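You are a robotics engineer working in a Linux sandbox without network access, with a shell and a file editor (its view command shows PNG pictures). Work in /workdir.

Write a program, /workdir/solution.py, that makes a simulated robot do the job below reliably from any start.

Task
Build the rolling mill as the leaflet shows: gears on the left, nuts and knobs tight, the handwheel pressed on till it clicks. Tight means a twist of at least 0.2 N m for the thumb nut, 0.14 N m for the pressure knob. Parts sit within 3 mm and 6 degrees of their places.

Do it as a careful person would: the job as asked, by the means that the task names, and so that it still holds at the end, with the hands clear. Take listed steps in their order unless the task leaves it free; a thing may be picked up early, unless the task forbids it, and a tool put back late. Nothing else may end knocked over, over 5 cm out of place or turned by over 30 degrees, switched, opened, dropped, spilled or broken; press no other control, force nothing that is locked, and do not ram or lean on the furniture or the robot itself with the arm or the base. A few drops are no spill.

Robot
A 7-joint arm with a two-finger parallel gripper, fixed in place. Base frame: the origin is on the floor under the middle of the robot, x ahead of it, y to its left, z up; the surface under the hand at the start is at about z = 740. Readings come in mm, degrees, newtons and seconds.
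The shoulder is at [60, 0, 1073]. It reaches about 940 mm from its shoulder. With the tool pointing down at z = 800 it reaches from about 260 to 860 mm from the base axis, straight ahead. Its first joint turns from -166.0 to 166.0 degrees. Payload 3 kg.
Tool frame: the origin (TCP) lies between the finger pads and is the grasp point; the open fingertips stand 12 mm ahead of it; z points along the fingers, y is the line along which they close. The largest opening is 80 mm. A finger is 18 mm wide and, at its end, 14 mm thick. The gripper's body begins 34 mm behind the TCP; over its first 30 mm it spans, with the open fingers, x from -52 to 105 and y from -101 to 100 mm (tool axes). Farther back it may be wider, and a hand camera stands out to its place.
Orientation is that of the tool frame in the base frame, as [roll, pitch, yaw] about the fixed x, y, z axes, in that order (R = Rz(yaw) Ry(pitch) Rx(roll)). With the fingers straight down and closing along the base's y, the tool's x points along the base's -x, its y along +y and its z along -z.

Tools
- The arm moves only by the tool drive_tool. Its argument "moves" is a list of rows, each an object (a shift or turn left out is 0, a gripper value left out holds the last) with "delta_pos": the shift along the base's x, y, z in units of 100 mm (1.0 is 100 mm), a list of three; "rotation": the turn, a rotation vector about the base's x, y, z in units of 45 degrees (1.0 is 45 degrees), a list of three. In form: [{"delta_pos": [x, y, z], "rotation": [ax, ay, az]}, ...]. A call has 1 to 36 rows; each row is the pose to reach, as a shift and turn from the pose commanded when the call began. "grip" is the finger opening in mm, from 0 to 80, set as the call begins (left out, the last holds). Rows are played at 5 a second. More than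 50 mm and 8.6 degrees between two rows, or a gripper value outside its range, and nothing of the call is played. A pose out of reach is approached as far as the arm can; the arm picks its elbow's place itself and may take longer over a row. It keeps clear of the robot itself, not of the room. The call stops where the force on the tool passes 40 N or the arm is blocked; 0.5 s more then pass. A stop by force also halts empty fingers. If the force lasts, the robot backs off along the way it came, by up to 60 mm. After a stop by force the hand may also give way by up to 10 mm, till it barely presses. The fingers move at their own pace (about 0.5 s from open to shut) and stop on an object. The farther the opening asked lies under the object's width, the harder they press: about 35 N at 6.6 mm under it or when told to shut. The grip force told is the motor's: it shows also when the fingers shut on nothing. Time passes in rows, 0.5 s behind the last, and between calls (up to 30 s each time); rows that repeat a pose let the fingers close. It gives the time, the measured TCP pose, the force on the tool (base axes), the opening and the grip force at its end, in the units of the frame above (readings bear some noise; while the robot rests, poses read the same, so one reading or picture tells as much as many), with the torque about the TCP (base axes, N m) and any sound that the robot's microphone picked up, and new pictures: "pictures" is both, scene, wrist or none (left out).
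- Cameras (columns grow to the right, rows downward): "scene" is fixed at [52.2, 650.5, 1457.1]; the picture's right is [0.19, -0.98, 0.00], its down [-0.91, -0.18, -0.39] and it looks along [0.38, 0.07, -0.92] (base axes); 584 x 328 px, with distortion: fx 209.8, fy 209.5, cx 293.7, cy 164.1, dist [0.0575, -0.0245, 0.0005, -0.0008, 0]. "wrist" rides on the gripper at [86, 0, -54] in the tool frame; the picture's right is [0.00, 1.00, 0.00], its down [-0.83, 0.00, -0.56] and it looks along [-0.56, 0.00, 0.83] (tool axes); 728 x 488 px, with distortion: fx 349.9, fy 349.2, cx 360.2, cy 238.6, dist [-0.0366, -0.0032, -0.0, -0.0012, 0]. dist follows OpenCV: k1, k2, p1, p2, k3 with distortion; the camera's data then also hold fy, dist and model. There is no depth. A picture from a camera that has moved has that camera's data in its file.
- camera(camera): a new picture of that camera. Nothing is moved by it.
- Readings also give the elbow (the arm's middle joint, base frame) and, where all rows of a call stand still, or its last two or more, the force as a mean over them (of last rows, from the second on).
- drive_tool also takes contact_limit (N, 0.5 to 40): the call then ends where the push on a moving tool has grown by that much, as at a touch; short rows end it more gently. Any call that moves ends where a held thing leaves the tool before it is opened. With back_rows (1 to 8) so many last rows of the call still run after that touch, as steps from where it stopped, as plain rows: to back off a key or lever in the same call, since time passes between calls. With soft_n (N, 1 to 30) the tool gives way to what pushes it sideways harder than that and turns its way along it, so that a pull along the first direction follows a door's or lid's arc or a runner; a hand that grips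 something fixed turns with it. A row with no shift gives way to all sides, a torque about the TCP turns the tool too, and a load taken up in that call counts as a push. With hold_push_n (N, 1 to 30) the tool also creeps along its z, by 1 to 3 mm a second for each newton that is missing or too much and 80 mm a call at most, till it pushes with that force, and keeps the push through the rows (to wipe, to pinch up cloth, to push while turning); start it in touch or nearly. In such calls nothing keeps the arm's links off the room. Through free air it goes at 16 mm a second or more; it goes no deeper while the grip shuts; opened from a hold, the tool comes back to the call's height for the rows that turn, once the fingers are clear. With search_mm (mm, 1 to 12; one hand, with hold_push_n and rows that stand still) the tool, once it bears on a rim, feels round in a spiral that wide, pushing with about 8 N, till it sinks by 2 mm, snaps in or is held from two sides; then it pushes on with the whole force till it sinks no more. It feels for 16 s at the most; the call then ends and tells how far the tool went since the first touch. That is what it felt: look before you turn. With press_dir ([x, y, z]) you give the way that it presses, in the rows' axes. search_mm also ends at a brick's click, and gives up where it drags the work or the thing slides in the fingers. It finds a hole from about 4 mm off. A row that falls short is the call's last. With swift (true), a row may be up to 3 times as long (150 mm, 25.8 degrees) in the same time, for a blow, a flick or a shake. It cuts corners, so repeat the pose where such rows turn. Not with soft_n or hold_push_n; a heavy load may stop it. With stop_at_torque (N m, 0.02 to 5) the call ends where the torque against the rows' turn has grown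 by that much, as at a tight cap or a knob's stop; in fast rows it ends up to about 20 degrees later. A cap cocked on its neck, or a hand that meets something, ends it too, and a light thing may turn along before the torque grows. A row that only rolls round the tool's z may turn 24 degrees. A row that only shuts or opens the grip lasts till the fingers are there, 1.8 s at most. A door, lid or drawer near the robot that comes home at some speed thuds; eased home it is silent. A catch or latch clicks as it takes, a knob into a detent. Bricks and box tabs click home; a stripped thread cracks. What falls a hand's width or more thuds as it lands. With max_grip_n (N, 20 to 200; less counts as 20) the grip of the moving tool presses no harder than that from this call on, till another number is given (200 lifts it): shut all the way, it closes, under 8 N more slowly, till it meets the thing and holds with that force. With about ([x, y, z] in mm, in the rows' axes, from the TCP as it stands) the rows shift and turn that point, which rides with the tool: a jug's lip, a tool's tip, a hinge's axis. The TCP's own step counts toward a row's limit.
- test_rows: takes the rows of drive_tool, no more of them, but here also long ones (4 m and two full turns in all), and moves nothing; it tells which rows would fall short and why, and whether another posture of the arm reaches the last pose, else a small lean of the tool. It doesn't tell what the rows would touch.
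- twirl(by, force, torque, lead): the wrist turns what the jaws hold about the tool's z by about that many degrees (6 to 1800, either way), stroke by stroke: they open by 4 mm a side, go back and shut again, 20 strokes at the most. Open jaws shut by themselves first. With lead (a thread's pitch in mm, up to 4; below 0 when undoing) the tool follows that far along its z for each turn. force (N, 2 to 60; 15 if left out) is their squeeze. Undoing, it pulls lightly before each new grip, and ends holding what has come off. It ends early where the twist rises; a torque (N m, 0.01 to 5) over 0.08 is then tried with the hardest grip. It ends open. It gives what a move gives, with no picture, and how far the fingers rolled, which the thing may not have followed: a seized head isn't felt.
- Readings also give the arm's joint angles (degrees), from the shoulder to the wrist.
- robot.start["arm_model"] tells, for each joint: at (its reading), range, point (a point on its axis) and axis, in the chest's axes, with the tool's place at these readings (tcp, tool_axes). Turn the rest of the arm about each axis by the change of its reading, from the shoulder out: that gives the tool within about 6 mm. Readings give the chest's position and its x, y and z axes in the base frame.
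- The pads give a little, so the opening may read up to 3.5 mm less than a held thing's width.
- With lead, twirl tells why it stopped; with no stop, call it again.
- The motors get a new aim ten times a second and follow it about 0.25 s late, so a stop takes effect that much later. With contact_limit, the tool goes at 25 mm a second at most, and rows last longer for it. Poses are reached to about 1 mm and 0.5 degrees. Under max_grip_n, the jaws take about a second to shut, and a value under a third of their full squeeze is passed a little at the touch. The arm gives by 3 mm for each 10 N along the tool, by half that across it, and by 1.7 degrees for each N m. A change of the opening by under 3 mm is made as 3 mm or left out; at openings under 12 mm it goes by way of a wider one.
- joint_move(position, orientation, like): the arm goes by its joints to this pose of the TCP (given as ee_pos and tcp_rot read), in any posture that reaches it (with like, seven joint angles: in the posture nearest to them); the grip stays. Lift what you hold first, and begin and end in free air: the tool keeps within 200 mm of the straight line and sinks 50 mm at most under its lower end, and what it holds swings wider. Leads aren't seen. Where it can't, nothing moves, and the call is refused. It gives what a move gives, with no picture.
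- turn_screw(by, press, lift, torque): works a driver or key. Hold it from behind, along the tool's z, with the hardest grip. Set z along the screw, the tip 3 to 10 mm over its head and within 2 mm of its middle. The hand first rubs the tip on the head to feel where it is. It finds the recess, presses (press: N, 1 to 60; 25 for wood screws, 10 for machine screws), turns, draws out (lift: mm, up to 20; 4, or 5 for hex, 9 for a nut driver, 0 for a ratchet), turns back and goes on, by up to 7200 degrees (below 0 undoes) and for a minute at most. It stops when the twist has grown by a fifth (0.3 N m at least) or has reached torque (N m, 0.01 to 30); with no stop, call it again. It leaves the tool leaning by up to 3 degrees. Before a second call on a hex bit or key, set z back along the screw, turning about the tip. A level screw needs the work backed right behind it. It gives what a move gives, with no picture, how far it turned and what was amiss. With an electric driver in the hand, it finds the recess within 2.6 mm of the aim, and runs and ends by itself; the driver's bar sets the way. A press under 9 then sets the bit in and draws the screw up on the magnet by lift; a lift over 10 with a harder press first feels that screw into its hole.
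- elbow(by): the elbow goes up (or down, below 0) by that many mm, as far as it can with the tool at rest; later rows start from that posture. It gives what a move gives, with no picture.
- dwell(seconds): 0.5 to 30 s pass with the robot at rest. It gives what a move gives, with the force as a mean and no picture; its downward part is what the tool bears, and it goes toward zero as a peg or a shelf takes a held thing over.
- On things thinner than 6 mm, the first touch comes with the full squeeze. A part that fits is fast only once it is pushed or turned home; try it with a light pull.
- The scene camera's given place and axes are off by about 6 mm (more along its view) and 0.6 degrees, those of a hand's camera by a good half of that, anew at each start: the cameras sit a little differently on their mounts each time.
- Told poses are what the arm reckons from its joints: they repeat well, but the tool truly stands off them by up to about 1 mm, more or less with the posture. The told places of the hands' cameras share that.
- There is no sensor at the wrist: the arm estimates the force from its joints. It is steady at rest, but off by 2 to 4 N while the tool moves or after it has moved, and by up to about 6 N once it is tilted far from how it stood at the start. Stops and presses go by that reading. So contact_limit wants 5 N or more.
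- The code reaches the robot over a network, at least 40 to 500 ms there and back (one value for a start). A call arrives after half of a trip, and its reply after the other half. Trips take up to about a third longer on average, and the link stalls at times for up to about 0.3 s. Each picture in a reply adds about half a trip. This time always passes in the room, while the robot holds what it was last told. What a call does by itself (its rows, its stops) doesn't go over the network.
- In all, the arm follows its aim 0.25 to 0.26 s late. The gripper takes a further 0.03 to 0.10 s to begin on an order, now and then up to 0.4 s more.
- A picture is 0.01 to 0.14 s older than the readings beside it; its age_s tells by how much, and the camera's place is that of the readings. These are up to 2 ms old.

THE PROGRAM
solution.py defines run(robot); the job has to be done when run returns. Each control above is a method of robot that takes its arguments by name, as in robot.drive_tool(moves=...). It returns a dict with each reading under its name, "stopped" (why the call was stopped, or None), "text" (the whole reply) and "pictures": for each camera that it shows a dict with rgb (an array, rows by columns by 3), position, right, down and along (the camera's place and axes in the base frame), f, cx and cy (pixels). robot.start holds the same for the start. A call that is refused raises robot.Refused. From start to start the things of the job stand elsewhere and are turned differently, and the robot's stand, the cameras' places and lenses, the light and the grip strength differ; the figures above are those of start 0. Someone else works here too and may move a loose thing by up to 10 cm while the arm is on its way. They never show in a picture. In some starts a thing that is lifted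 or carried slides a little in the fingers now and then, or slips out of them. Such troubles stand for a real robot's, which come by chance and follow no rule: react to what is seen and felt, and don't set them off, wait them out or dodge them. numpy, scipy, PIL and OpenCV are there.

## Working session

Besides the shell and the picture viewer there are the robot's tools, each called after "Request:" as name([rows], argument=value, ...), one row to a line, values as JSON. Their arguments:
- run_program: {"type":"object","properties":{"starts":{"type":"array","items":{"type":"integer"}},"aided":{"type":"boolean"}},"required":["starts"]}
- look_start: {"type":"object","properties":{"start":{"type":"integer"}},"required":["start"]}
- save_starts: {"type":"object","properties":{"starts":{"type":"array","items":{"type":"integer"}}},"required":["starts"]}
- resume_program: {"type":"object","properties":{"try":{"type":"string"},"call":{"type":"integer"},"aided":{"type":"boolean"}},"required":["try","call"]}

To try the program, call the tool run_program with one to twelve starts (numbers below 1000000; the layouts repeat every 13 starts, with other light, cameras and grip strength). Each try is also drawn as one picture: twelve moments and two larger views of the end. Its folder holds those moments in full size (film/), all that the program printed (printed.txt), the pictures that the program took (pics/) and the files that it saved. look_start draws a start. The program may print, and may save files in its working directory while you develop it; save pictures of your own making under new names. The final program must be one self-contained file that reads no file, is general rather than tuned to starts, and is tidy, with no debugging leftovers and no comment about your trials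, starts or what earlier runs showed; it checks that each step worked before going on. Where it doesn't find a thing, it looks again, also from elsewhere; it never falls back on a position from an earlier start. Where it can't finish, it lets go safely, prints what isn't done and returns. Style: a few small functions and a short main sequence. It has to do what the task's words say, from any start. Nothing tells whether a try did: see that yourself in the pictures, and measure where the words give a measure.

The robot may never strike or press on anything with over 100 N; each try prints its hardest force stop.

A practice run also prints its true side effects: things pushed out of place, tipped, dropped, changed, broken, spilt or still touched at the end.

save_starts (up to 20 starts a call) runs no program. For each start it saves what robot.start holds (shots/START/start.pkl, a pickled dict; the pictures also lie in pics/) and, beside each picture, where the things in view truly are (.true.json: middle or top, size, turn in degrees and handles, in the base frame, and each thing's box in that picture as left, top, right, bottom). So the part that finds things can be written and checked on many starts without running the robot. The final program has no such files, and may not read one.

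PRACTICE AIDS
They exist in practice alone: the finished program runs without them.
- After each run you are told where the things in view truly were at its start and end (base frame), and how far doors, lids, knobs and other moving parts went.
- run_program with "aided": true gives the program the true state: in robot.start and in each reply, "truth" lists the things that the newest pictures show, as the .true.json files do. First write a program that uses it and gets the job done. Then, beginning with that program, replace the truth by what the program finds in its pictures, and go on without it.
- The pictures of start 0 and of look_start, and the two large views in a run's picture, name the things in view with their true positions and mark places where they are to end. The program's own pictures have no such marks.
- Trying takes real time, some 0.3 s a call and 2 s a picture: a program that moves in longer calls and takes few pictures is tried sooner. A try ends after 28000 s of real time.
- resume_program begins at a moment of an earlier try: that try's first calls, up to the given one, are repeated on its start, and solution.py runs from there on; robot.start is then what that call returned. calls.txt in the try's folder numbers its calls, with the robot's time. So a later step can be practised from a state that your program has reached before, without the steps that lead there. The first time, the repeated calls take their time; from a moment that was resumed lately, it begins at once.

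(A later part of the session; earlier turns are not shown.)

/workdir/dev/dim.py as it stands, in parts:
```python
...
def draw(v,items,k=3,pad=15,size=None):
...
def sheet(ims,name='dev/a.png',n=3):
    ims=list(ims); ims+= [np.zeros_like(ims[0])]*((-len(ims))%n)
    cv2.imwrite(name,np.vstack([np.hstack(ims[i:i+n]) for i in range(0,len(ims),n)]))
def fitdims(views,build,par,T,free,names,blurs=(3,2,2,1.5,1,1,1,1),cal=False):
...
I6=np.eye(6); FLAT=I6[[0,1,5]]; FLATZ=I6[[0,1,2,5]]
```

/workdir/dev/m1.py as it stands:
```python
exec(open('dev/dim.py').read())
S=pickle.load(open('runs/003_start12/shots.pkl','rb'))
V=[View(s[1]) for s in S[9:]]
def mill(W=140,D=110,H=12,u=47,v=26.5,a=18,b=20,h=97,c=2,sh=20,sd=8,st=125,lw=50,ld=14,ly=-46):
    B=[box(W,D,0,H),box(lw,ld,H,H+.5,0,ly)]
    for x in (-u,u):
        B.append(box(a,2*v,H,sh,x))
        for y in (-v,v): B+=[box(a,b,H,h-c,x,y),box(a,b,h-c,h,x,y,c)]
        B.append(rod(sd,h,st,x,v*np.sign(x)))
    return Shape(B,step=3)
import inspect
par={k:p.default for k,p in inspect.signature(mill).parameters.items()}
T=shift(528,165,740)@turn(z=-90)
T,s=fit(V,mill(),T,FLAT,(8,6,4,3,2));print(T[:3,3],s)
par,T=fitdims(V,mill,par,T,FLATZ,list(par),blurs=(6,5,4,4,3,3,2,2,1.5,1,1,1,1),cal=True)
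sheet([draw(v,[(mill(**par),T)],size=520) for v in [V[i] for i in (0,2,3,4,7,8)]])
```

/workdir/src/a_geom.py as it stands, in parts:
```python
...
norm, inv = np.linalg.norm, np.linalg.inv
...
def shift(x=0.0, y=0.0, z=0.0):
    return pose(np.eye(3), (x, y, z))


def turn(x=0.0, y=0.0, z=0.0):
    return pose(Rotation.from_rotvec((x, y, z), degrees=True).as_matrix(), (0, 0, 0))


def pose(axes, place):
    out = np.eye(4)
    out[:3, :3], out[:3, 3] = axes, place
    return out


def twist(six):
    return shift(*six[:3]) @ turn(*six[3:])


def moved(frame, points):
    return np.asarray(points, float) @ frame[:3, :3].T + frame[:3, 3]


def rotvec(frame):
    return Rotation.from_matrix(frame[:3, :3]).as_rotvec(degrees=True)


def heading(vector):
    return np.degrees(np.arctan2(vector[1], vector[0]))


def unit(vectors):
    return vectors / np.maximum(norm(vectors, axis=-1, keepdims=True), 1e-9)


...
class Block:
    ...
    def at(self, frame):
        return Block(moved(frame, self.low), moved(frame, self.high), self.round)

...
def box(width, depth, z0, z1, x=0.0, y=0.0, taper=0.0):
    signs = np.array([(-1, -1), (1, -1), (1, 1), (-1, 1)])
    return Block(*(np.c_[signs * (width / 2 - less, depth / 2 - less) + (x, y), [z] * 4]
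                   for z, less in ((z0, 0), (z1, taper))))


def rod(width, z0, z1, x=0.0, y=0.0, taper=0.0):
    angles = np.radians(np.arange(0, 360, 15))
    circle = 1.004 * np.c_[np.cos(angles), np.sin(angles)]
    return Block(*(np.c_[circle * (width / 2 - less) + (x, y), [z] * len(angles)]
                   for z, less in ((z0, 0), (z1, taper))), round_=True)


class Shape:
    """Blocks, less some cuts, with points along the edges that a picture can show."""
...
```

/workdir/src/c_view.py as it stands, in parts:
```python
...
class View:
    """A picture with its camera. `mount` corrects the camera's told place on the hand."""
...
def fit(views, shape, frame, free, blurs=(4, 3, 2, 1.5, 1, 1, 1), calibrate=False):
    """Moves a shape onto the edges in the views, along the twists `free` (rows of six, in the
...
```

View /workdir/dev/a.png

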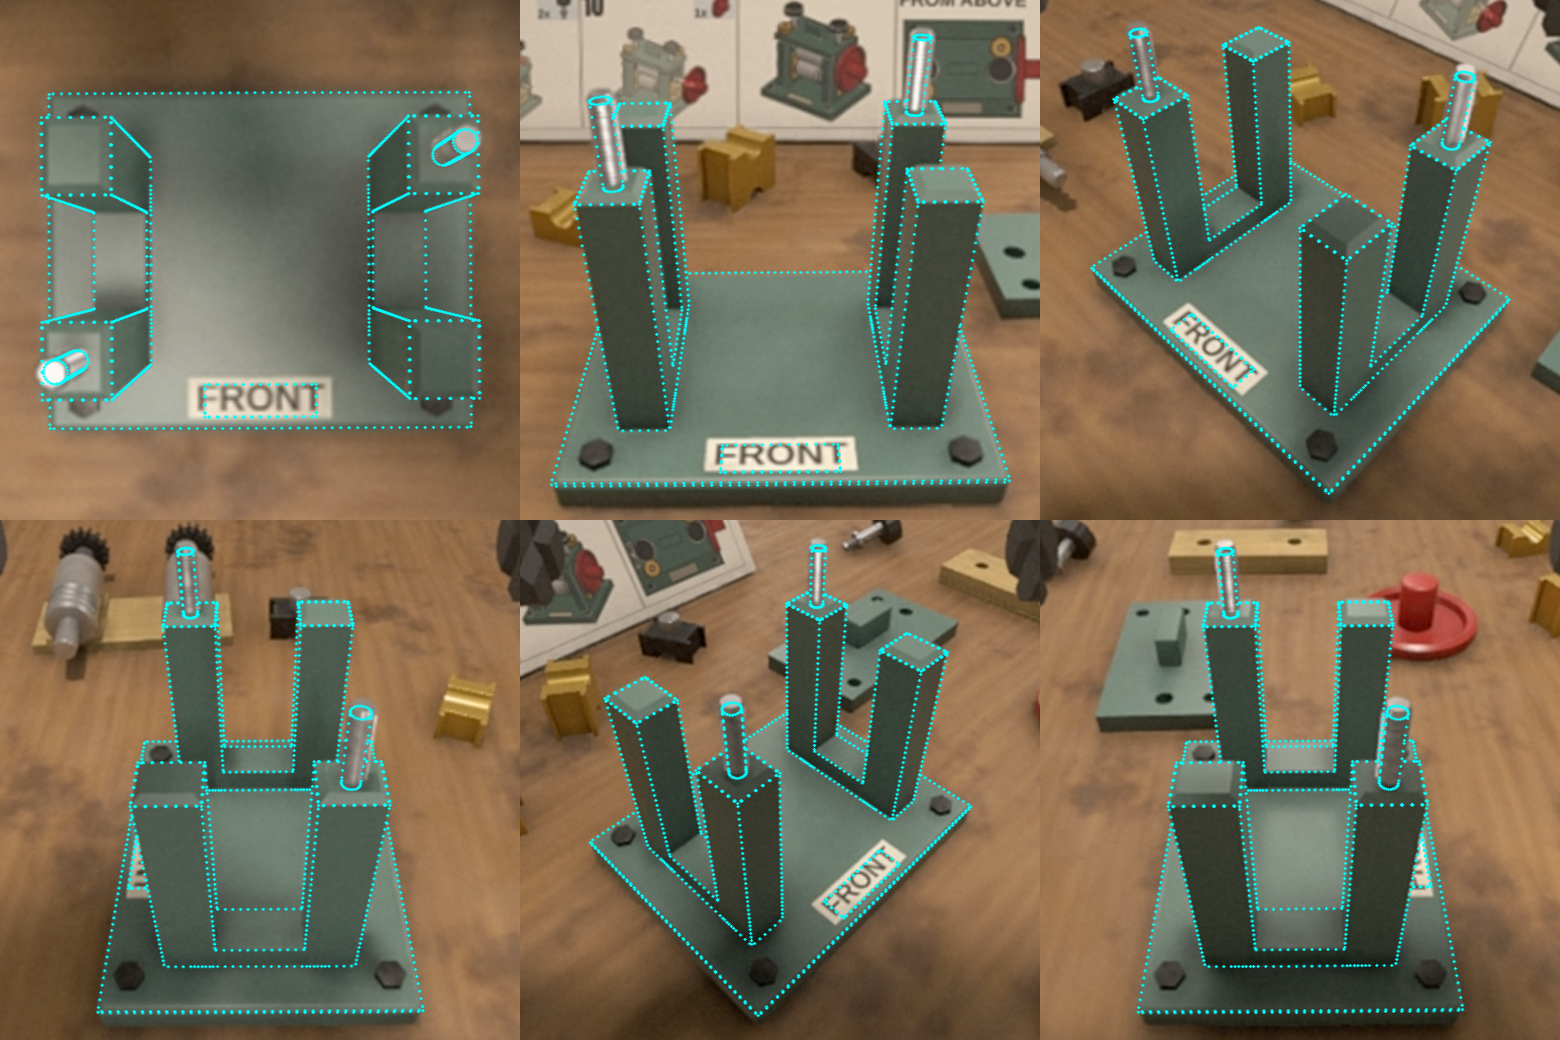

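```bash
cd /workdir && export OMP_NUM_THREADS=1 OPENBLAS_NUM_THREADS=1 && sed -i 's/def mill(.*/def mill(W=150,D=120,H=12,u=47.5,v=26.5,a=18,b=20,h=105.4,c=3,sh=24,sd=8,st=134,lw=50,ld=15,ly=-49):/; s/shift(528,165,740)/shift(529.8,164.3,740)/; s/blurs=(6,5,4,4,3,3,2,2,1.5,1,1,1,1)/blurs=(2,2,1.5,1,1,1,1,.7,.7,.7)/; s/(8,6,4,3,2)/(2,1)/; s/^sheet.*//' dev/m1.py && sed -i 's/par,T=fitdims(V,mill,par,T,FLATZ,list(par)/par,T=fitdims(V,mill,par,T,FLAT,list(par)/' dev/m1.py && echo "pickle.dump(V[0].mount,open('dev/mount12.pkl','wb'))" >> dev/m1.py && time python3 dev/m1.py
cat > dev/m2.py <<'E'
exec(open('dev/dim.py').read())
import inspect
S=pickle.load(open('runs/004_start12/shots.pkl','rb'))
M=pickle.load(open('dev/mount12.pkl','rb'))
def VV(idx): return [View(S[i][1],M) for i in idx]
def dflt(f): return {k:p.default for k,p in inspect.signature(f).parameters.items()}
def bearing(w,l,body,fl,h,g,top,bottom,pad=None):
    B=[box(w,body,0,h)]+[box(fl,l,0,h,s*(w-fl)/2) for s in (-1,1)]
    if pad: B.append(rod(pad[0],h,pad[1]))
    C=[rod(g,-20,20).at(shift(z=z)@turn(y=90)) for z in [h]*top+[0]*bottom]
    return Shape(B,C,1.5)
def short(w=25,l=40,body=32,fl=3,h=18,g=14): return bearing(w,l,body,fl,h,g,1,0)
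def tall(w=25,l=40,body=32,fl=3,h=33,g=14): return bearing(w,l,body,fl,h,g,1,1)
def black(w=25,l=40,body=32,fl=3,h=20,g=14,pd=14,ph=28): return bearing(w,l,body,fl,h,g,0,1,(pd,ph))
def nut(d=26,h=12,hole=8): return Shape([rod(d,0,h)],[rod(hole,-1,20)])
def holder(w=45,l=120,h=16,d=11,y=35): return Shape([box(w,l,0,h)],[rod(d,-1,20,0,s*y) for s in(-1,1)])
def bridge(w=124,l=73,h=12,lw=38,ld=13,lh=32,d1=9.5,d2=10.5,u=47.5,v=26.5): return Shape([box(w,l,0,h),box(lw,ld,h,lh)],[rod(d1,-1,20,s*u,s*v) for s in(-1,1)]+[rod(d2,-1,20,s*u) for s in(-1,1)])
def wheel(D=80,rh=10,d=62,dh=5,hd=26,hh=36): return Shape([rod(D,0,rh),rod(hd,dh,hh)],[])
def knob(D=34,hh=14,sd=10,cd=16,c0=36,c1=39,td=10,L=51,tl=4,tp=1.5): return Shape([rod(D,-hh,0),rod(sd,-c0,-hh),rod(cd,-c1,-c0),rod(td,-L+tl,-c1),rod(td,-L+tl,-L,taper=tp)],step=1.5)
def plain(D=32,b=34,sd=13,g0=-63,g1=-74,gd=36,e0=66,e1=82,ed=10,ch=2):
    return Shape([x.at(turn(y=90)) for x in [rod(D,-b+ch,b-ch),rod(D,b-ch,b,taper=ch),rod(D,ch-b,-b,taper=ch),rod(sd,g0,e0),rod(gd,g1,g0),rod(ed,e0,e1)]])
def groov(D=32,b=34,sd=13,g0=-63,g1=-74,gd=36,e0=59,ch=2):
    return Shape([x.at(turn(y=90)) for x in [rod(D,-b+ch,b-ch),rod(D,b-ch,b,taper=ch),rod(D,ch-b,-b,taper=ch),rod(sd,g0,e0),rod(gd,g1,g0)]])
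J=[(short,range(5),shift(349,-161,740)@turn(z=108),FLAT),(tall,range(5,10),shift(350,-46,740)@turn(z=-64),FLAT),
(black,[33,34,35,36],shift(559,369,740)@turn(z=-90),FLAT),(nut,[26,27,28],shift(387,134,740),I6[:2]),(holder,[15,16,17],shift(570,-140,740)@turn(z=-90),FLAT),
(bridge,[22,23,24,25],shift(609,5,740)@turn(z=-89),FLAT),(wheel,[18,19,20,21],shift(453,-39,740),I6[:2]),
(knob,range(10,15),shift(520,-234,752)@turn(z=-150+180)@turn(y=72)@shift(z=25.5),I6[:5]),
(plain,[29,30,31,32,33,34,35,36],shift(485,373,764)@turn(z=-86),I6[[0,1,2,4,5]]),(groov,[29,30,31,32,33,35],shift(411,369,764)@turn(z=-89),I6[[0,1,2,4,5]])]
ims=[]
for f,idx,T,free in J:
    if len(sys.argv)>1 and f.__name__ not in sys.argv: continue
    V=VV(idx);par=dflt(f);print(f.__name__,end=' ')
    T,s=fit(V,f(),T,free,(8,8,6,6,4,4,3,2))
    par,T=fitdims(V,f,par,T,free,list(par),blurs=(3,3,2,2,1.5,1,1,1))
    ims+=[draw(v,[(f(**par),T)],size=360) for v in (V[0],V[2])]
sheet(ims,n=4)
E
time python3 dev/m2.py
```

```text
[529.44 164.55 740.  ] 0.44906406338957144
{'W': 147.66, 'D': 117.86, 'H': 12.7, 'u': 46.99, 'v': 26.29, 'a': 17.8, 'b': 19.83, 'h': 104.34, 'c': 2.5, 'sh': 24.53, 'sd': 6.88, 'st': 133.31, 'lw': 49.9, 'ld': 14.36, 'ly': -47.65} pos [529.76 164.32 740.  ] rot [ -0.    -0.   -90.08] score 0.622 rms 0.366
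mount [0.27 0.45 3.8 ] [-0.19 -0.19  0.48]
short {'w': 24.81, 'l': 39.18, 'body': 31.9, 'fl': 2.86, 'h': 16.32, 'g': 13.82} pos [ 348.46 -160.89  740.  ] rot [  0.     0.   107.66] score 0.728 rms 0.457
tall {'w': 24.77, 'l': 39.26, 'body': 31.87, 'fl': 2.81, 'h': 31.22, 'g': 13.39} pos [349.71 -45.93 740.  ] rot [  0.     0.   -64.53] score 0.67 rms 0.496
black {'w': 24.44, 'l': 39.0, 'body': 31.93, 'fl': 0.04, 'h': 16.11, 'g': 10.19, 'pd': 13.92, 'ph': 25.93} pos [558.15 367.78 740.  ] rot [  0.     0.   -89.85] score 0.765 rms 0.429
nut {'d': 25.3, 'h': 11.78, 'hole': 7.95} pos [386.7  134.67 740.  ] rot [0. 0. 0.] score 0.418 rms 0.689
holder {'w': 44.79, 'l': 118.69, 'h': 14.19, 'd': 11.5, 'y': 34.2} pos [ 569.62 -140.18  740.  ] rot [ -0.    -0.   -90.18] score 0.758 rms 0.502
bridge {'w': 123.12, 'l': 72.59, 'h': 10.65, 'lw': 34.74, 'ld': 12.55, 'lh': 29.55, 'd1': 8.86, 'd2': 10.4, 'u': 46.82, 'v': 26.24} pos [608.1    3.97 740.  ] rot [  0.     0.   -88.73] score 0.752 rms 0.403
wheel {'D': 81.3, 'rh': 8.54, 'd': 62.0, 'dh': 5.0, 'hd': 22.99, 'hh': 33.68} pos [452.99 -38.91 740.  ] rot [0. 0. 0.] score 0.629 rms 0.543
knob {'D': 32.2, 'hh': 12.14, 'sd': 9.51, 'cd': 15.46, 'c0': 35.39, 'c1': 38.44, 'td': 9.14, 'L': 50.62, 'tl': 3.97, 'tp': 1.4} pos [ 538.7  -219.7   758.08] rot [-24.6   69.42  30.07] score 0.642 rms 0.563
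plain {'D': 31.7, 'b': 33.73, 'sd': 12.54, 'g0': -62.69, 'g1': -70.96, 'gd': 35.12, 'e0': 65.21, 'e1': 82.95, 'ed': 5.96, 'ch': 1.84} pos [484.86 374.44 762.08] rot [ -0.12  -0.13 -87.29] score 0.637 rms 0.547
groov {'D': 31.79, 'b': 34.0, 'sd': 12.36, 'g0': -63.0, 'g1': -71.2, 'gd': 35.27, 'e0': 59.0, 'ch': 2.0} pos [411.67 369.13 761.67] rot [  0.16   0.06 -84.69] score 0.607 rms 0.569
real	0m14.787s
user	0m14.041s
sys	0m0.642s

real	0m42.336s
user	0m41.924s
sys	0m0.181s
```

View /workdir/dev/a.png

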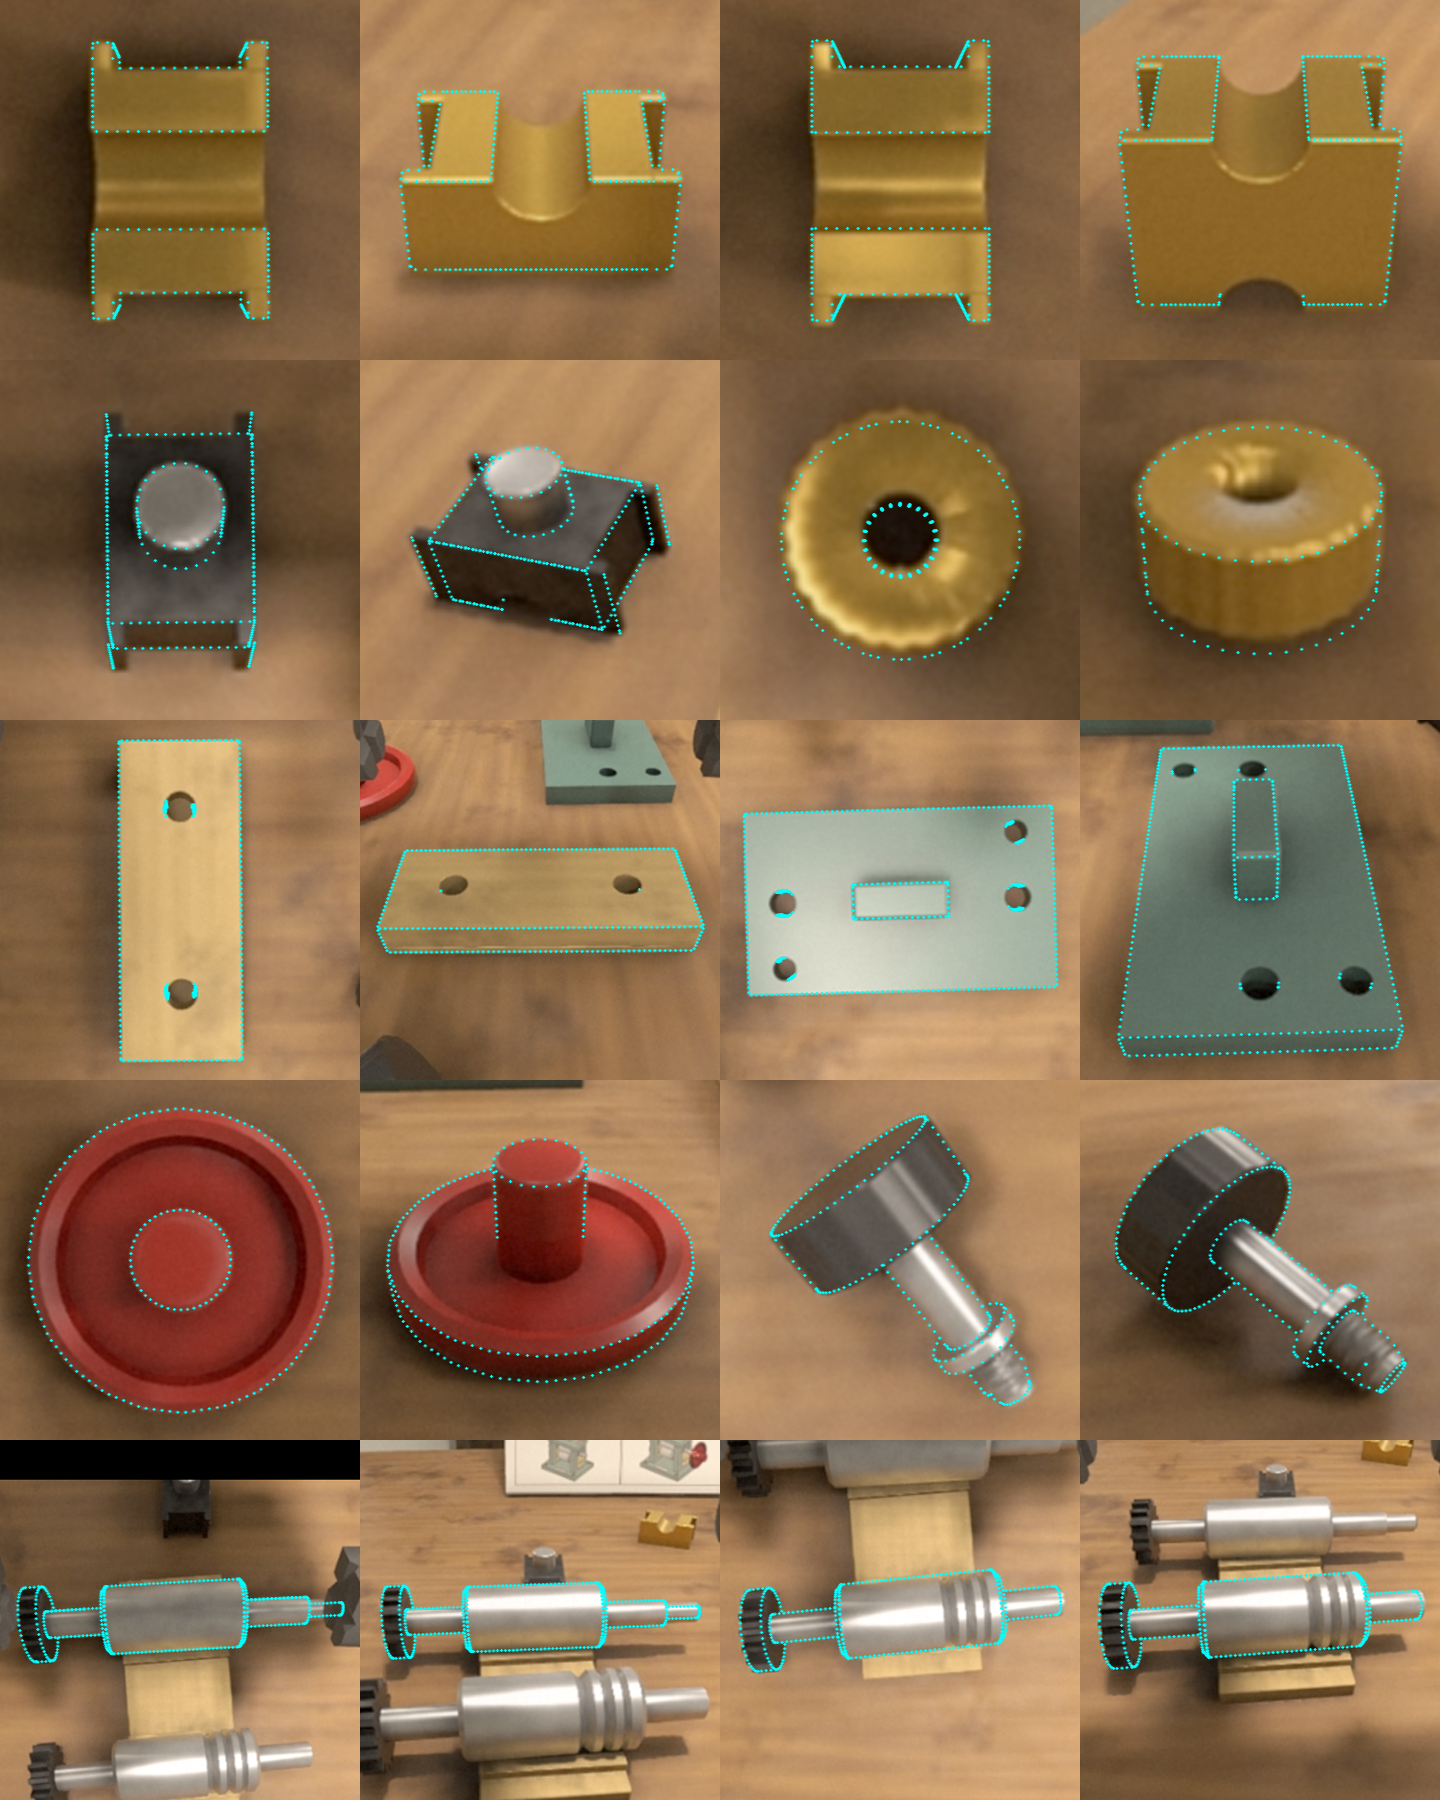

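```bash
cd /workdir && export OMP_NUM_THREADS=1 OPENBLAS_NUM_THREADS=1 && python3 - <<'E'
import json,collections
d=collections.defaultdict(set)
for i in range(13):
    for c in ('scene','wrist'):
        for t in json.load(open(f'shots/{i}/pics/000_{c}.true.json'))['things']: d[t['name']].add(tuple(t['size']))
print(dict(d))
E
python3 - <<'E'
s=open('dev/m2.py').read()
s=s.replace("rod(g,-20,20)","rod(g,-w/2,w/2)").replace("rod(hole,-1,20)","rod(hole,0,h)").replace("rod(d,-1,20,0,s*y)","rod(d,0,h,0,s*y)").replace("rod(d1,-1,20,","rod(d1,0,h,").replace("rod(d2,-1,20,","rod(d2,0,h,")
s=s.replace("def black(w=25,l=40,body=32,fl=3,h=20","def black(w=25,l=40,body=32,fl=3,h=18").replace("lw=38,ld=13","lw=36,ld=13").replace("hd=26,hh=36): return Shape([rod(D,0,rh),rod(hd,dh,hh)],[])","hd=24,hh=36,c=2): return Shape([rod(D,0,rh-c),rod(D,rh-c,rh,taper=c),rod(hd,dh,hh)],[])").replace("D=80,rh=10","D=82,rh=12")
s=s.replace("g0=-63,g1=-74","g0=-63.5,g1=-73").replace("e1=82,ed=10","e1=83,ed=10")
s=s.replace("ims=[]\n","""ims=[]
for it in range(2):
  Ms=[]
  for f,idx,T,free in J:
    if f in (short,tall,bridge,holder):
        V=VV(idx);T,s=fit(V,f(),T,free,(4,3,2,1));T,s=fit(V,f(),T,free,(2,1,1,1,1,1),calibrate=True);print(f.__name__,T[:3,3],s,V[0].mount[:3,3],rotvec(V[0].mount));Ms.append(np.r_[V[0].mount[:3,3],rotvec(V[0].mount)])
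  M=twist(np.mean(Ms,0))
  break
pickle.dump(M,open('dev/mount12b.pkl','wb'))
""").replace("(8,8,6,6,4,4,3,2)","(8,8,6,6,4,4,3,2) if f in (knob,plain,groov) else (3,2,1)").replace("blurs=(3,3,2,2,1.5,1,1,1)","blurs=(2,1.5,1,1,1)")
open('dev/m2.py','w').write(s)
s=open('dev/m1.py').read()
s=s.replace("View(s[1])","View(s[1],pickle.load(open('dev/mount12b.pkl','rb')))").replace(",cal=True","").replace("H=12","H=14").replace("sh=24","sh=26").replace("h=105.4","h=106").replace("st=134","st=136").split("pickle.dump")[0]
open('dev/m1.py','w').write(s)
E
python3 dev/m2.py; python3 dev/m1.py
```

```text
{'short bearing': {(25.0, 40.0, 18.0)}, 'tall bearing': {(25.0, 40.0, 33.0)}, 'black bearing': {(25.0, 40.0, 28.0)}, 'grooved roller': {(32.0, 32.0, 133.0)}, 'plain roller': {(32.0, 32.0, 156.0)}, 'mill bridge': {(124.0, 73.0, 32.0)}, 'thumb nut': {(26.0, 26.0, 15.0)}, 'pressure knob': {(34.0, 34.0, 51.0)}, 'red handwheel': {(84.0, 82.0, 36.0)}, 'screw holder': {(45.0, 120.0, 16.0)}}
short [ 349.02 -161.12  740.  ] 0.6998676584349985 [-1.33  1.94  0.5 ] [ 0.01  0.25 -0.74]
tall [349.89 -45.94 740.  ] 0.7054277962562019 [0.38 1.37 0.31] [-0.23 -0.29  0.4 ]
holder [ 569.92 -140.39  740.  ] 0.7511851604310625 [-2.2   3.42  0.56] [ 0.51  0.56 -0.11]
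bridge [608.36   3.88 740.  ] 0.7336423783948366 [0.19 3.89 0.64] [ 0.54 -0.21  0.55]
short {'w': 24.97, 'l': 39.82, 'body': 32.14, 'fl': 2.79, 'h': 17.96, 'g': 13.87} pos [ 348.95 -160.95  740.  ] rot [  0.     0.   108.12] score 0.705 rms 0.436
tall {'w': 24.95, 'l': 39.86, 'body': 32.12, 'fl': 2.82, 'h': 33.06, 'g': 13.89} pos [349.99 -46.09 740.  ] rot [  0.     0.   -63.88] score 0.676 rms 0.484
black {'w': 24.62, 'l': 39.66, 'body': 32.12, 'fl': 2.71, 'h': 16.74, 'g': 11.53, 'pd': 14.0, 'ph': 26.73} pos [559.4  368.34 740.  ] rot [  0.     0.   -89.47] score 0.814 rms 0.362
nut {'d': 25.79, 'h': 14.54, 'hole': 7.22} pos [386.97 133.48 740.  ] rot [0. 0. 0.] score 0.443 rms 0.588
holder {'w': 45.03, 'l': 120.26, 'h': 15.76, 'd': 11.33, 'y': 35.11} pos [ 570.02 -140.25  740.  ] rot [  0.     0.   -89.66] score 0.759 rms 0.524
bridge {'w': 124.54, 'l': 73.49, 'h': 11.54, 'lw': 35.33, 'ld': 12.79, 'lh': 30.86, 'd1': 8.85, 'd2': 10.3, 'u': 47.4, 'v': 26.57} pos [608.47   3.97 740.  ] rot [  0.     0.   -88.18] score 0.777 rms 0.419
wheel {'D': 82.49, 'rh': 12.43, 'd': 62.0, 'dh': 5.0, 'hd': 23.44, 'hh': 35.08, 'c': 2.98} pos [453.37 -39.14 740.  ] rot [0. 0. 0.] score 0.609 rms 0.571
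knob {'D': 32.49, 'hh': 12.58, 'sd': 9.92, 'cd': 15.84, 'c0': 35.92, 'c1': 38.87, 'td': 9.17, 'L': 51.41, 'tl': 5.54, 'tp': 1.02} pos [ 539.07 -219.28  759.77] rot [-25.06  68.86  30.53] score 0.598 rms 0.588
plain {'D': 32.11, 'b': 34.16, 'sd': 12.66, 'g0': -63.47, 'g1': -71.88, 'gd': 35.73, 'e0': 66.01, 'e1': 83.5, 'ed': 8.35, 'ch': 1.88} pos [485.52 374.72 763.01] rot [ -0.05  -0.06 -86.63] score 0.628 rms 0.557
groov {'D': 32.04, 'b': 34.22, 'sd': 12.54, 'g0': -63.2, 'g1': -71.89, 'gd': 35.36, 'e0': 57.79, 'ch': 1.95} pos [411.39 368.99 763.21] rot [  0.43   0.36 -84.22] score 0.587 rms 0.593
[529.78 164.49 740.  ] 0.6028807559512313
{'W': 149.65, 'D': 119.17, 'H': 12.67, 'u': 47.42, 'v': 26.54, 'a': 18.02, 'b': 20.02, 'h': 105.9, 'c': 2.6, 'sh': 24.51, 'sd': 7.31, 'st': 134.75, 'lw': 50.47, 'ld': 14.48, 'ly': -48.16} pos [529.67 164.49 740.  ] rot [  0.     0.   -89.57] score 0.59 rms 0.418
```

```bash
cd /workdir && cat > src/b_parts.py <<'E'


# ---------------------------------------------------------------- the mill, its parts and the hand
# The mill's frame: origin under the middle of its plate, x to the right, y to the back, z up.

SIDE, POST_Y, SILL, POST_TOP, STUD_TOP = 47.5, 26.5, 24.0, 105.5, 134.0
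LYING = turn(y=90)


def mill_shape():
    blocks = [box(150, 119.5, 0, 12), box(50, 14.5, 12, 12.5, 0, -48.2)]
    for x in (-SIDE, SIDE):
        blocks += [box(18, 2 * POST_Y, 12, SILL, x), rod(7.6, POST_TOP, STUD_TOP, x, POST_Y * np.sign(x))]
        for y in (-POST_Y, POST_Y):
            blocks += [box(18, 20, 12, POST_TOP - 3, x, y), box(18, 20, POST_TOP - 3, POST_TOP, x, y, taper=2.8)]
    return Shape(blocks, step=3)


def bearing_shape(height, grooves, *more):
    blocks = [box(25, 32, 0, height), box(2.8, 40, 0, height, -11.1), box(2.8, 40, 0, height, 11.1), *more]
    return Shape(blocks, [rod(14, -12.5, 12.5).at(shift(z=z) @ LYING) for z in grooves], step=1.5)


def roller_shape(*shaft):
    blocks = [rod(32, -32.2, 32.2), rod(32, 32.2, 34.2, taper=2), rod(32, -32.2, -34.2, taper=2), rod(35.5, -72, -63.4)]
    return Shape(block.at(LYING) for block in blocks + list(shaft))


SHAPES = {
    "mill": mill_shape(),
    "short": bearing_shape(18, [18]),
    "tall": bearing_shape(33, [0, 33]),
    "black": bearing_shape(18, [0], rod(14, 18, 28)),
    "grooved": roller_shape(rod(12.8, -63.4, 59)),
    "plain": roller_shape(rod(12.8, -63.4, 66), rod(9.6, 66, 83.5)),
    "bridge": Shape([box(124, 73, 0, 12), box(35.5, 13, 12, 31.5)],
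                    [rod(d, 0, 12, s * SIDE, s * y) for s in (-1, 1) for d, y in ((9, POST_Y), (10.4, 0))]),
    "nut": Shape([rod(25.8, 3, 15), rod(16, 0, 3)], [rod(7.5, 0, 15)], step=1.5),
    "knob": Shape([rod(32.6, -12.6, 0), rod(10, -36, -12.6), rod(16, -39, -36), rod(9.2, -46, -39),
                   rod(9.2, -46, -51.2, taper=1)], step=1.5),
    "wheel": Shape([rod(82.5, 0, 9.5), rod(82.5, 9.5, 12.5, taper=3), rod(23.6, 12.5, 35.6)]),
    "holder": Shape([box(45, 120, 0, 16)], [rod(11.3, 0, 16, 0, y) for y in (-35, 35)]),
}
E
cat > src/d_arm.py <<'E'


# ---------------------------------------------------------------- the arm

DOWN = turn(y=180)  # fingers down, the camera on the side of -x and looking towards +x


class Trouble(Exception):
    """A step did not go as meant."""


class Joints:
    """The arm's kinematics, from the model that the robot gives."""

    def __init__(self, start):
        model = start["arm_model"]
        chest = pose(np.array(start["chest axes"]).T, start["chest position"])
        self.zero, self.limits = np.array(model["at"], float), np.array(model["range"], float)
        self.points, self.axes = moved(chest, model["point"]), unit(np.array(model["axis"]) @ chest[:3, :3].T)
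        self.tool = chest @ pose(np.array(model["tool_axes"]).T, model["tcp"])

    def forward(self, angles):
        """The tool's pose, and each joint's place and axis."""
        frame, points, axes = np.eye(4), [], []
        for point, axis, angle in zip(self.points, self.axes, np.radians(angles - self.zero)):
            points.append(moved(frame, point))
            axes.append(frame[:3, :3] @ axis)
            rotation = cv2.Rodrigues(axis * angle)[0]
            frame = frame @ pose(rotation, point - rotation @ point)
        return frame @ self.tool, np.array(points), np.array(axes)

    def solve(self, goal, angles):
        """Angles near the given ones that reach the goal with the third joint left as it is, or None."""
        angles, others = np.array(angles, float), [0, 1, 3, 4, 5, 6]
        for _ in range(30):
            tool, points, axes = self.forward(angles)
            miss = np.r_[(goal[:3, 3] - tool[:3, 3]) / 300, cv2.Rodrigues(goal[:3, :3] @ tool[:3, :3].T)[0].ravel()]
            if norm(miss) < 2e-3:
                angles[6] = (angles[6] - self.limits[6].mean() + 180) % 360 + self.limits[6].mean() - 180
                return angles
            jacobian = np.c_[np.cross(axes, tool[:3, 3] - points) / 300, axes][others].T
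            step = np.linalg.solve(jacobian.T @ jacobian + 1e-3 * np.eye(6), jacobian.T @ miss)
            angles[others] += np.degrees(step) / max(1, 2 * abs(step).max())
        return None

    def slack(self, angles):
        return np.minimum(angles - self.limits[:, 0], self.limits[:, 1] - angles).min()

    def posture(self, goal, *onward):
        """An elbow-up posture for the goal from which the onward poses are reached too, or None."""
        bearing = heading(goal[:3, 3] - self.points[0])
        best, best_cost = None, np.inf
        for swing in (0, 25, -25, 50, -50, 75, -75):
            chain = [[bearing - swing, 20, swing, 115, 0, 55, bearing + heading(-goal[:3, 0] * (1, -1, 1))]]
            for each in (goal, *onward):
                chain.append(None if chain[-1] is None else self.solve(each, chain[-1]))
            if chain[-1] is None or abs(np.diff(chain[1:], axis=0)).max(initial=0) > 90:
                continue
            slack = min(self.slack(angles) for angles in chain[1:])
            cost = abs(swing) + 6 * max(0, 18 - slack)
            if slack > 3 and cost < best_cost:
                best, best_cost = chain[1], cost
            if best_cost <= abs(swing) + 25:
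                break
        return best


class Arm:
    def __init__(self, robot):
        self.robot, self.joints, self.mount = robot, Joints(robot.start), np.eye(4)
        self.note(robot.start)

    def note(self, reply):
        self.reply, self.gap, self.force = reply, reply["finger_gap"], np.array(reply["contact_force"])
        self.tool = pose(Rotation.from_euler("xyz", reply["tcp_rot"], degrees=True).as_matrix(), reply["ee_pos"])
        return reply

    def rows(self, goal, step, swing):
        way, spin = goal[:3, 3] - self.tool[:3, 3], rotvec(goal @ inv(self.tool))
        count = max(1, int(np.ceil(max(norm(way) / step, norm(spin) / swing))))
        return [{"delta_pos": (way * part / 100).tolist(), "rotation": (spin * part / 45).tolist()}
                for part in np.arange(1, count + 1) / count]

    def line(self, goal, step=40, swing=8, **options):
        """Moves straight to the goal; gives why it stopped short, or None."""
        while True:
            rows = self.rows(goal, step, swing)
            self.note(self.robot.drive_tool(moves=rows[:35] + rows[:35][-1:], **options))
            if self.reply["stopped"] or len(rows) <= 35:
                return self.reply["stopped"]

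    def settle(self, goal, step=40):
        """Moves straight to the goal and takes out what is left of the miss."""
        for _ in range(3):
            stopped = self.line(goal, step)
            if stopped or (norm(goal[:3, 3] - self.tool[:3, 3]) < 0.35 and norm(rotvec(goal @ inv(self.tool))) < 0.25):
                break
        return stopped

    def grip(self, gap, **options):
        self.note(self.robot.drive_tool(moves=[{}] * 2, grip=gap, **options))

    def swing(self, goal, *onward):
        """Goes to the goal by the joints, through free air."""
        angles = self.joints.posture(goal, *onward)
        if angles is None:
            raise Trouble("a pose is out of reach")
        tilt = Rotation.from_matrix(goal[:3, :3]).as_euler("xyz", degrees=True)
        self.note(self.robot.joint_move(position=goal[:3, 3].tolist(), orientation=tilt.tolist(), like=angles.tolist()))
        return self.reply["stopped"]

    def look(self, screens=()):
        return View(self.robot.camera(camera="wrist")["pictures"]["wrist"], self.mount, screens)
E
cat > dev/exp_head.py <<'E'

import pickle,re
np.set_printoptions(precision=2,suppress=True,linewidth=170)
I6=np.eye(6); FLAT=I6[[0,1,5]]
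def say(a,tag,M=None):
    T=a.tool if M is None else inv(M)@a.tool
    extra=[l for l in a.reply['text'].split('\n') if not re.match(r'(time_s|ee_pos|tcp_rot|contact_force|torque|finger_|joint|elbow|chest|mean force|pictures)',l)]
    print(tag,T[:3,3],'F',a.force,'T',a.reply['torque'],'gap',a.gap,a.reply['finger_force'],extra)
CAM=np.array([86.,0,-54]); ALONG=np.array([-0.562,0,0.827])
def eye(target,az,tilt,dist):
    R=turn(z=az)@turn(y=-tilt)@DOWN
    return shift(*target)@R@shift(*(-ALONG*dist-CAM))
E
cat > dev/mk.sh <<'E'
#!/bin/bash
# builds an experiment: library + given file
cd /workdir; cat src/a_geom.py src/b_parts.py src/c_view.py src/d_arm.py dev/exp_head.py $1 > solution.py
E
chmod +x dev/mk.sh
cat > dev/e1.py <<'E'
def run(robot):
    a=Arm(robot)
    M=shift(529.75,164.4,740)@turn(z=-90.05)
    def up(z=960): a.line(pose(a.tool[:3,:3],np.r_[a.tool[:2,3],max(z,a.tool[2,3])]))
    def goto(G,h=960):
        up(h); H=G.copy();H[2,3]=max(h,G[2,3]); a.swing(H,G); 
    for k,(P,side) in enumerate(((shift(348.95,-160.95,740)@turn(z=108.1),1),(shift(647,270,740)@turn(z=158),-1))):
        rel=shift(z=17)@turn(z=90)@DOWN
        G=P@rel
        if a.joints.posture(G) is None or G[0,0]>0: G=P@turn(z=180)@rel
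        goto(G); say(a,'swing'); print(a.reply['text'] if k==0 else '')
        a.grip(45); a.settle(shift(z=40)@G); a.settle(G,15); say(a,'at grasp'); print(G[:3,3])
        a.grip(0); say(a,'grip')
        up(); say(a,'lifted'); a.look()
        Q=M@shift(side*SIDE,0,0)
        H=Q@shift(z=112)@rel
        goto(H); a.settle(H); say(a,'hover',M); a.look()
        a.line(Q@shift(z=86)@rel,step=3,contact_limit=8); say(a,'in',M); a.look()
        a.line(Q@shift(z=50)@rel,step=3,contact_limit=6); say(a,'touch',M); a.look()
        a.grip(None or 0); say(a,'still',M)
        a.line(shift(z=3)@a.tool); say(a,'back',M)
        a.grip(34); say(a,'open',M); a.look()
        up(); a.look()
E
dev/mk.sh dev/e1.py
```

```text
(no output)
```

Request:
run_program(starts=[12], aided=true)

```text
start 12: the program ran to its end; ended at 57 s after 54 calls; force stops 0; side effects: none; picture: runs/006_start12/film.png
truly, at the start (base frame, mm): short bearing middle [647.0, 270.0, 749.0], turned 158.0 degrees; tall bearing middle [691.0, 187.0, 756.0], turned 56.0 degrees; black bearing middle [559.0, 369.0, 754.0], turned -90.0 degrees; short bearing middle [349.0, -161.0, 749.0], turned 108.0 degrees; tall bearing middle [350.0, -46.0, 756.0], turned -64.0 degrees; black bearing middle [707.0, 99.0, 754.0], turned -64.0 degrees; grooved roller middle [411.0, 376.0, 764.0], turned 1.0 degrees; plain roller middle [485.0, 369.0, 764.0], turned -176.0 degrees; mill bridge middle [609.0, 5.0, 756.0], turned -89.0 degrees; thumb nut middle [387.0, 134.0, 747.0], turned 126.0 degrees; pressure knob middle [520.0, -234.0, 752.0], turned -102.0 degrees; thumb nut middle [328.0, 163.0, 747.0], turned 57.0 degrees; pressure knob middle [714.0, -129.0, 752.0], turned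 69.0 degrees; red handwheel middle [453.0, -39.0, 758.0], turned -89.0 degrees; screw holder middle [570.0, -140.0, 748.0], turned -90.0 degrees
truly, at the end (base frame, mm): short bearing middle [530.0, 212.0, 851.0], turned 90.0 degrees; tall bearing middle [691.0, 187.0, 756.0], turned 56.0 degrees; black bearing middle [559.0, 369.0, 754.0], turned -90.0 degrees; short bearing middle [530.0, 117.0, 851.0], turned 90.0 degrees; tall bearing middle [350.0, -46.0, 756.0], turned -64.0 degrees; black bearing middle [707.0, 99.0, 754.0], turned -64.0 degrees; grooved roller middle [411.0, 376.0, 764.0], turned 1.0 degrees; plain roller middle [485.0, 369.0, 764.0], turned -176.0 degrees; mill bridge middle [609.0, 5.0, 756.0], turned -89.0 degrees; thumb nut middle [387.0, 134.0, 747.0], turned 126.0 degrees; pressure knob middle [520.0, -234.0, 752.0], turned -102.0 degrees; thumb nut middle [328.0, 163.0, 747.0], turned 57.0 degrees; pressure knob middle [714.0, -129.0, 752.0], turned 69.0 degrees; red handwheel middle [453.0, -39.0, 758.0], turned -89.0 degrees; roller rest middle [448.0, 373.0, 746.0], turned -86.0 degrees; leaflet middle [849.0, 188.0, 873.0], turned -91.0 degrees
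: 80.1
finger_force: 0.1
joint angles: [-29.4, -29.0, 0.5, 165.5, 0.1, 43.5, -47.4]
elbow: [-10.2, 40.1, 1389.0]
chest position: [0.2, 0.2, 1072.8]
chest axes: [[1.0, 0.0, -0.0001], [0.0, 1.0, 0.0], [0.0001, 0.0, 1.0]]
at grasp [ 349.  -161.1  757.2] F [-1.8 -0.7  1.5] T [0.0, -0.2, -0.02] gap 45.1 0.1 []
[ 348.95 -160.95  757.  ]
grip [ 348.9 -161.3  756.5] F [-2.  -0.7  2.3] T [0.03, -0.26, -0.12] gap 24.9 36.1 []
lifted [ 348.4 -161.2  960.5] F [-2.   1.  -1.6] T [-0.19, -0.26, -0.09] gap 24.9 36.1 []
hover [ 47.6    0.19 129.  ] F [ 0.5 -0.8  0.9] T [0.04, 0.04, -0.06] gap 24.9 36.2 []
in [ 47.3    0.89 118.4 ] F [1.2 0.7 0.4] T [-0.14, -0.03, 0.12] gap 24.9 35.9 ["stopped in row 6: the force on the tool changed by as much as was asked; the commanded pose now lies on the row's line, as far along as the tool got"]
touch [ 47.1    0.89 118.4 ] F [0.4 0.1 2.3] T [-0.12, -0.03, 0.11] gap 24.9 36.2 ["stopped in row 2: the force on the tool changed by as much as was asked; the commanded pose now lies on the row's line, as far along as the tool got"]
still [ 47.1    0.89 118.4 ] F [ 0.7 -0.1  2.1] T [-0.13, -0.03, 0.12] gap 24.9 35.7 []
back [ 47.3    0.59 118.6 ] F [ 3.3  0.6 -5.5] T [-0.05, 0.0, 0.07] gap 24.9 35.9 []
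open [ 47.3    0.69 118.7 ] F [ 1.  -0.2  2. ] T [-0.04, 0.02, 0.03] gap 33.9 0.0 []
swing [646.5 270.3 960.1] F [-2.7 -0.3  2.8] T [-0.12, -0.43, -0.09] gap 33.9 0.0 []

at grasp [647.5 270.5 757.3] F [-1.1 -0.5  2.1] T [-0.09, -0.14, -0.1] gap 44.8 0.0 []
[647. 270. 757.]
grip [647.5 270.4 757.2] F [-0.9 -0.3  1.8] T [-0.08, -0.1, -0.06] gap 24.9 36.1 []
lifted [647.2 270.3 960. ] F [-0.6 -1.   1. ] T [0.04, -0.14, -0.07] gap 24.9 35.8 []
hover [-47.5    0.81 129.4 ] F [ 0.  -0.8  2. ] T [0.05, 0.0, -0.03] gap 24.9 36.0 []
in [-48.     0.91 118.4 ] F [-0.9  0.2 -0.8] T [-0.13, -0.26, 0.1] gap 24.9 36.1 ["stopped in row 6: the force on the tool changed by as much as was asked; the commanded pose now lies on the row's line, as far along as the tool got"]
touch [-48.     0.91 118.4 ] F [-1.4 -0.5  2.8] T [-0.13, -0.21, 0.12] gap 24.9 36.0 ["stopped in row 3: the force on the tool changed by as much as was asked; the commanded pose now lies on the row's line, as far along as the tool got"]
still [-48.     0.91 118.4 ] F [-1.3 -0.5  2.8] T [-0.12, -0.2, 0.11] gap 24.9 35.9 []
back [-47.9    0.51 118.5 ] F [ 0.6  0.3 -4.9] T [-0.08, -0.16, 0.07] gap 24.9 36.0 []
open [-47.9    0.51 118.6 ] F [-1.  -0.4  2.7] T [-0.11, -0.09, 0.08] gap 33.9 0.1 []
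```

```bash
cd /workdir && ls runs/006_start12/pics | grep png | tr '\n' ' ' && head -30 runs/006_start12/printed.txt | cut -c1-200 | head -8 && python3 - <<'E'
import cv2,glob,numpy as np
fs=sorted(glob.glob('runs/006_start12/pics/*wrist.png'))[1:]
ims=[cv2.resize(cv2.imread(f)[188:488,160:560][::-1,::-1],None,fx=1.3,fy=1.3,interpolation=cv2.INTER_CUBIC) for f in fs[:6]]
ims=[(255*(i/255.)**.75).astype(np.uint8) for i in ims]
cv2.imwrite('dev/a.png',np.vstack([np.hstack(ims[:3]),np.hstack(ims[3:6])]))
E
```

```text
000_scene.png 000_wrist.png 014_wrist.png 019_wrist.png 021_wrist.png 023_wrist.png 028_wrist.png 030_wrist.png 045_wrist.png 052_wrist.png 055_wrist.png 057_wrist.png 061_wrist.png 064_wrist.png swing [ 349.2 -160.9  960.2] F [0.7 0.6 1. ] T [-0.03, 0.06, -0.06] gap 80.1 0.1 []
time_s: 2.8
ee_pos: [349.2, -160.9, 960.2]
tcp_rot: [-179.9, -0.1, -161.7]
contact_force: [0.7, 0.6, 1.0]
torque: [-0.03, 0.06, -0.06]
finger_gap: 80.1
finger_force: 0.1
```

View /workdir/dev/a.png

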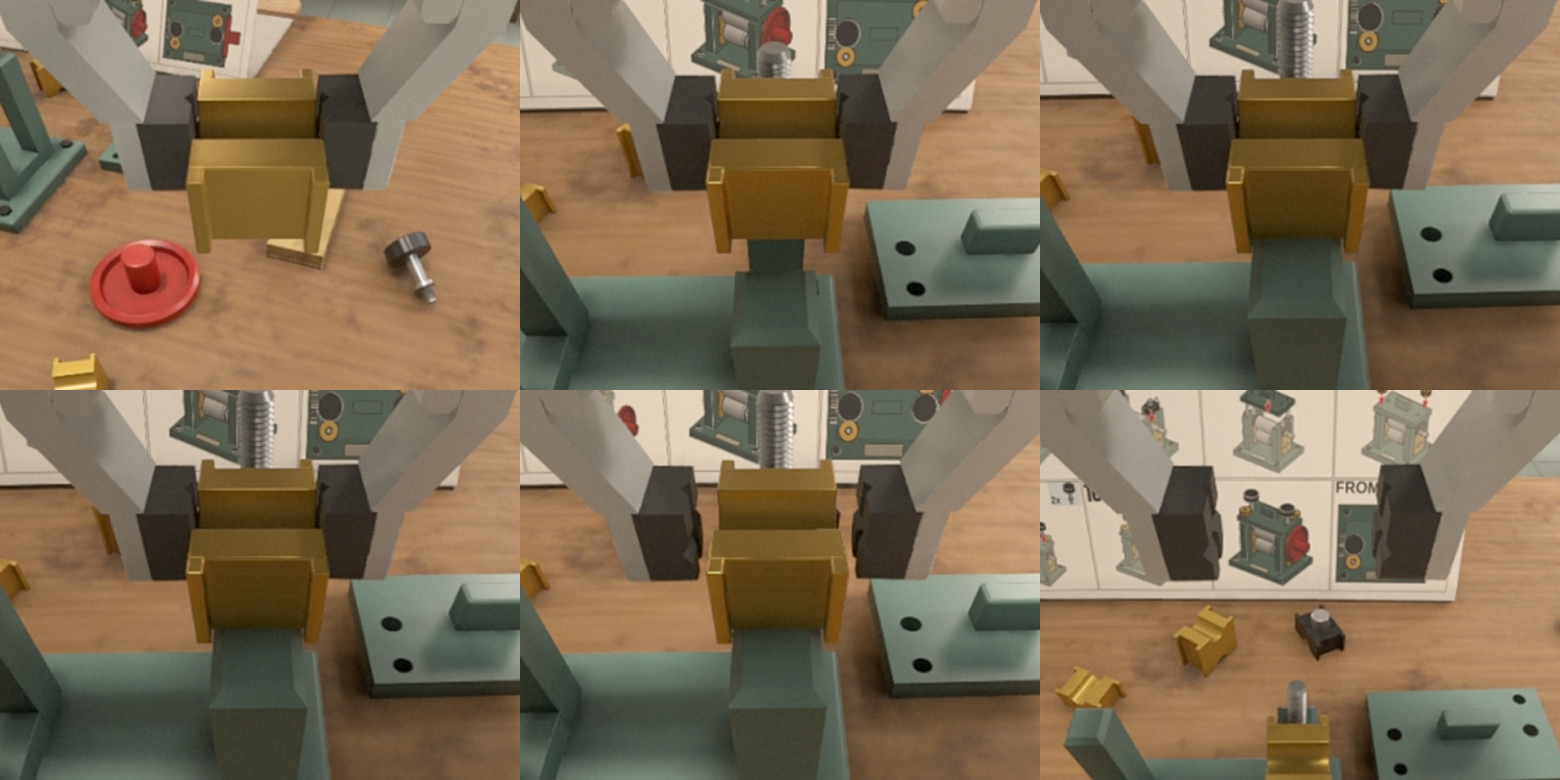

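```bash
cd /workdir && sed -n 10,24p runs/006_start12/calls.txt | tr '\n' ';' ; cat > dev/e1.py <<'E'
def run(robot):
    a=Arm(robot)
    M=shift(529.75,164.4,740)@turn(z=-90.05)
    say(a,'start',M)
    rel=shift(z=17)@turn(z=90)@DOWN
    Q=M@shift(SIDE,0,0)
    a.settle(Q@shift(z=106)@rel); say(a,'hover',M)
    for i in range(14):
        r=a.note(robot.drive_tool(moves=[{'delta_pos':[0,0,-0.01]}]+[{'delta_pos':[0,0,-0.02]}]*3)); say(a,i,M)
        if r['stopped'] or a.force[2]>28: break
    a.look()
    a.grip(34); say(a,'open',M); a.look()
    a.line(shift(z=80)@a.tool); a.look()
E
dev/mk.sh dev/e1.py
```

```text
10 12.2 s drive_tool;11 14.1 s drive_tool;12 14.2 s camera;13 15.2 s drive_tool;14 17.6 s joint_move;15 18.9 s drive_tool;16 19.0 s camera;17 20.9 s drive_tool;18 21.0 s camera;19 22.0 s drive_tool;20 22.1 s camera;21 23.1 s drive_tool;22 24.1 s drive_tool;23 25.8 s drive_tool;24 25.8 s camera;
```

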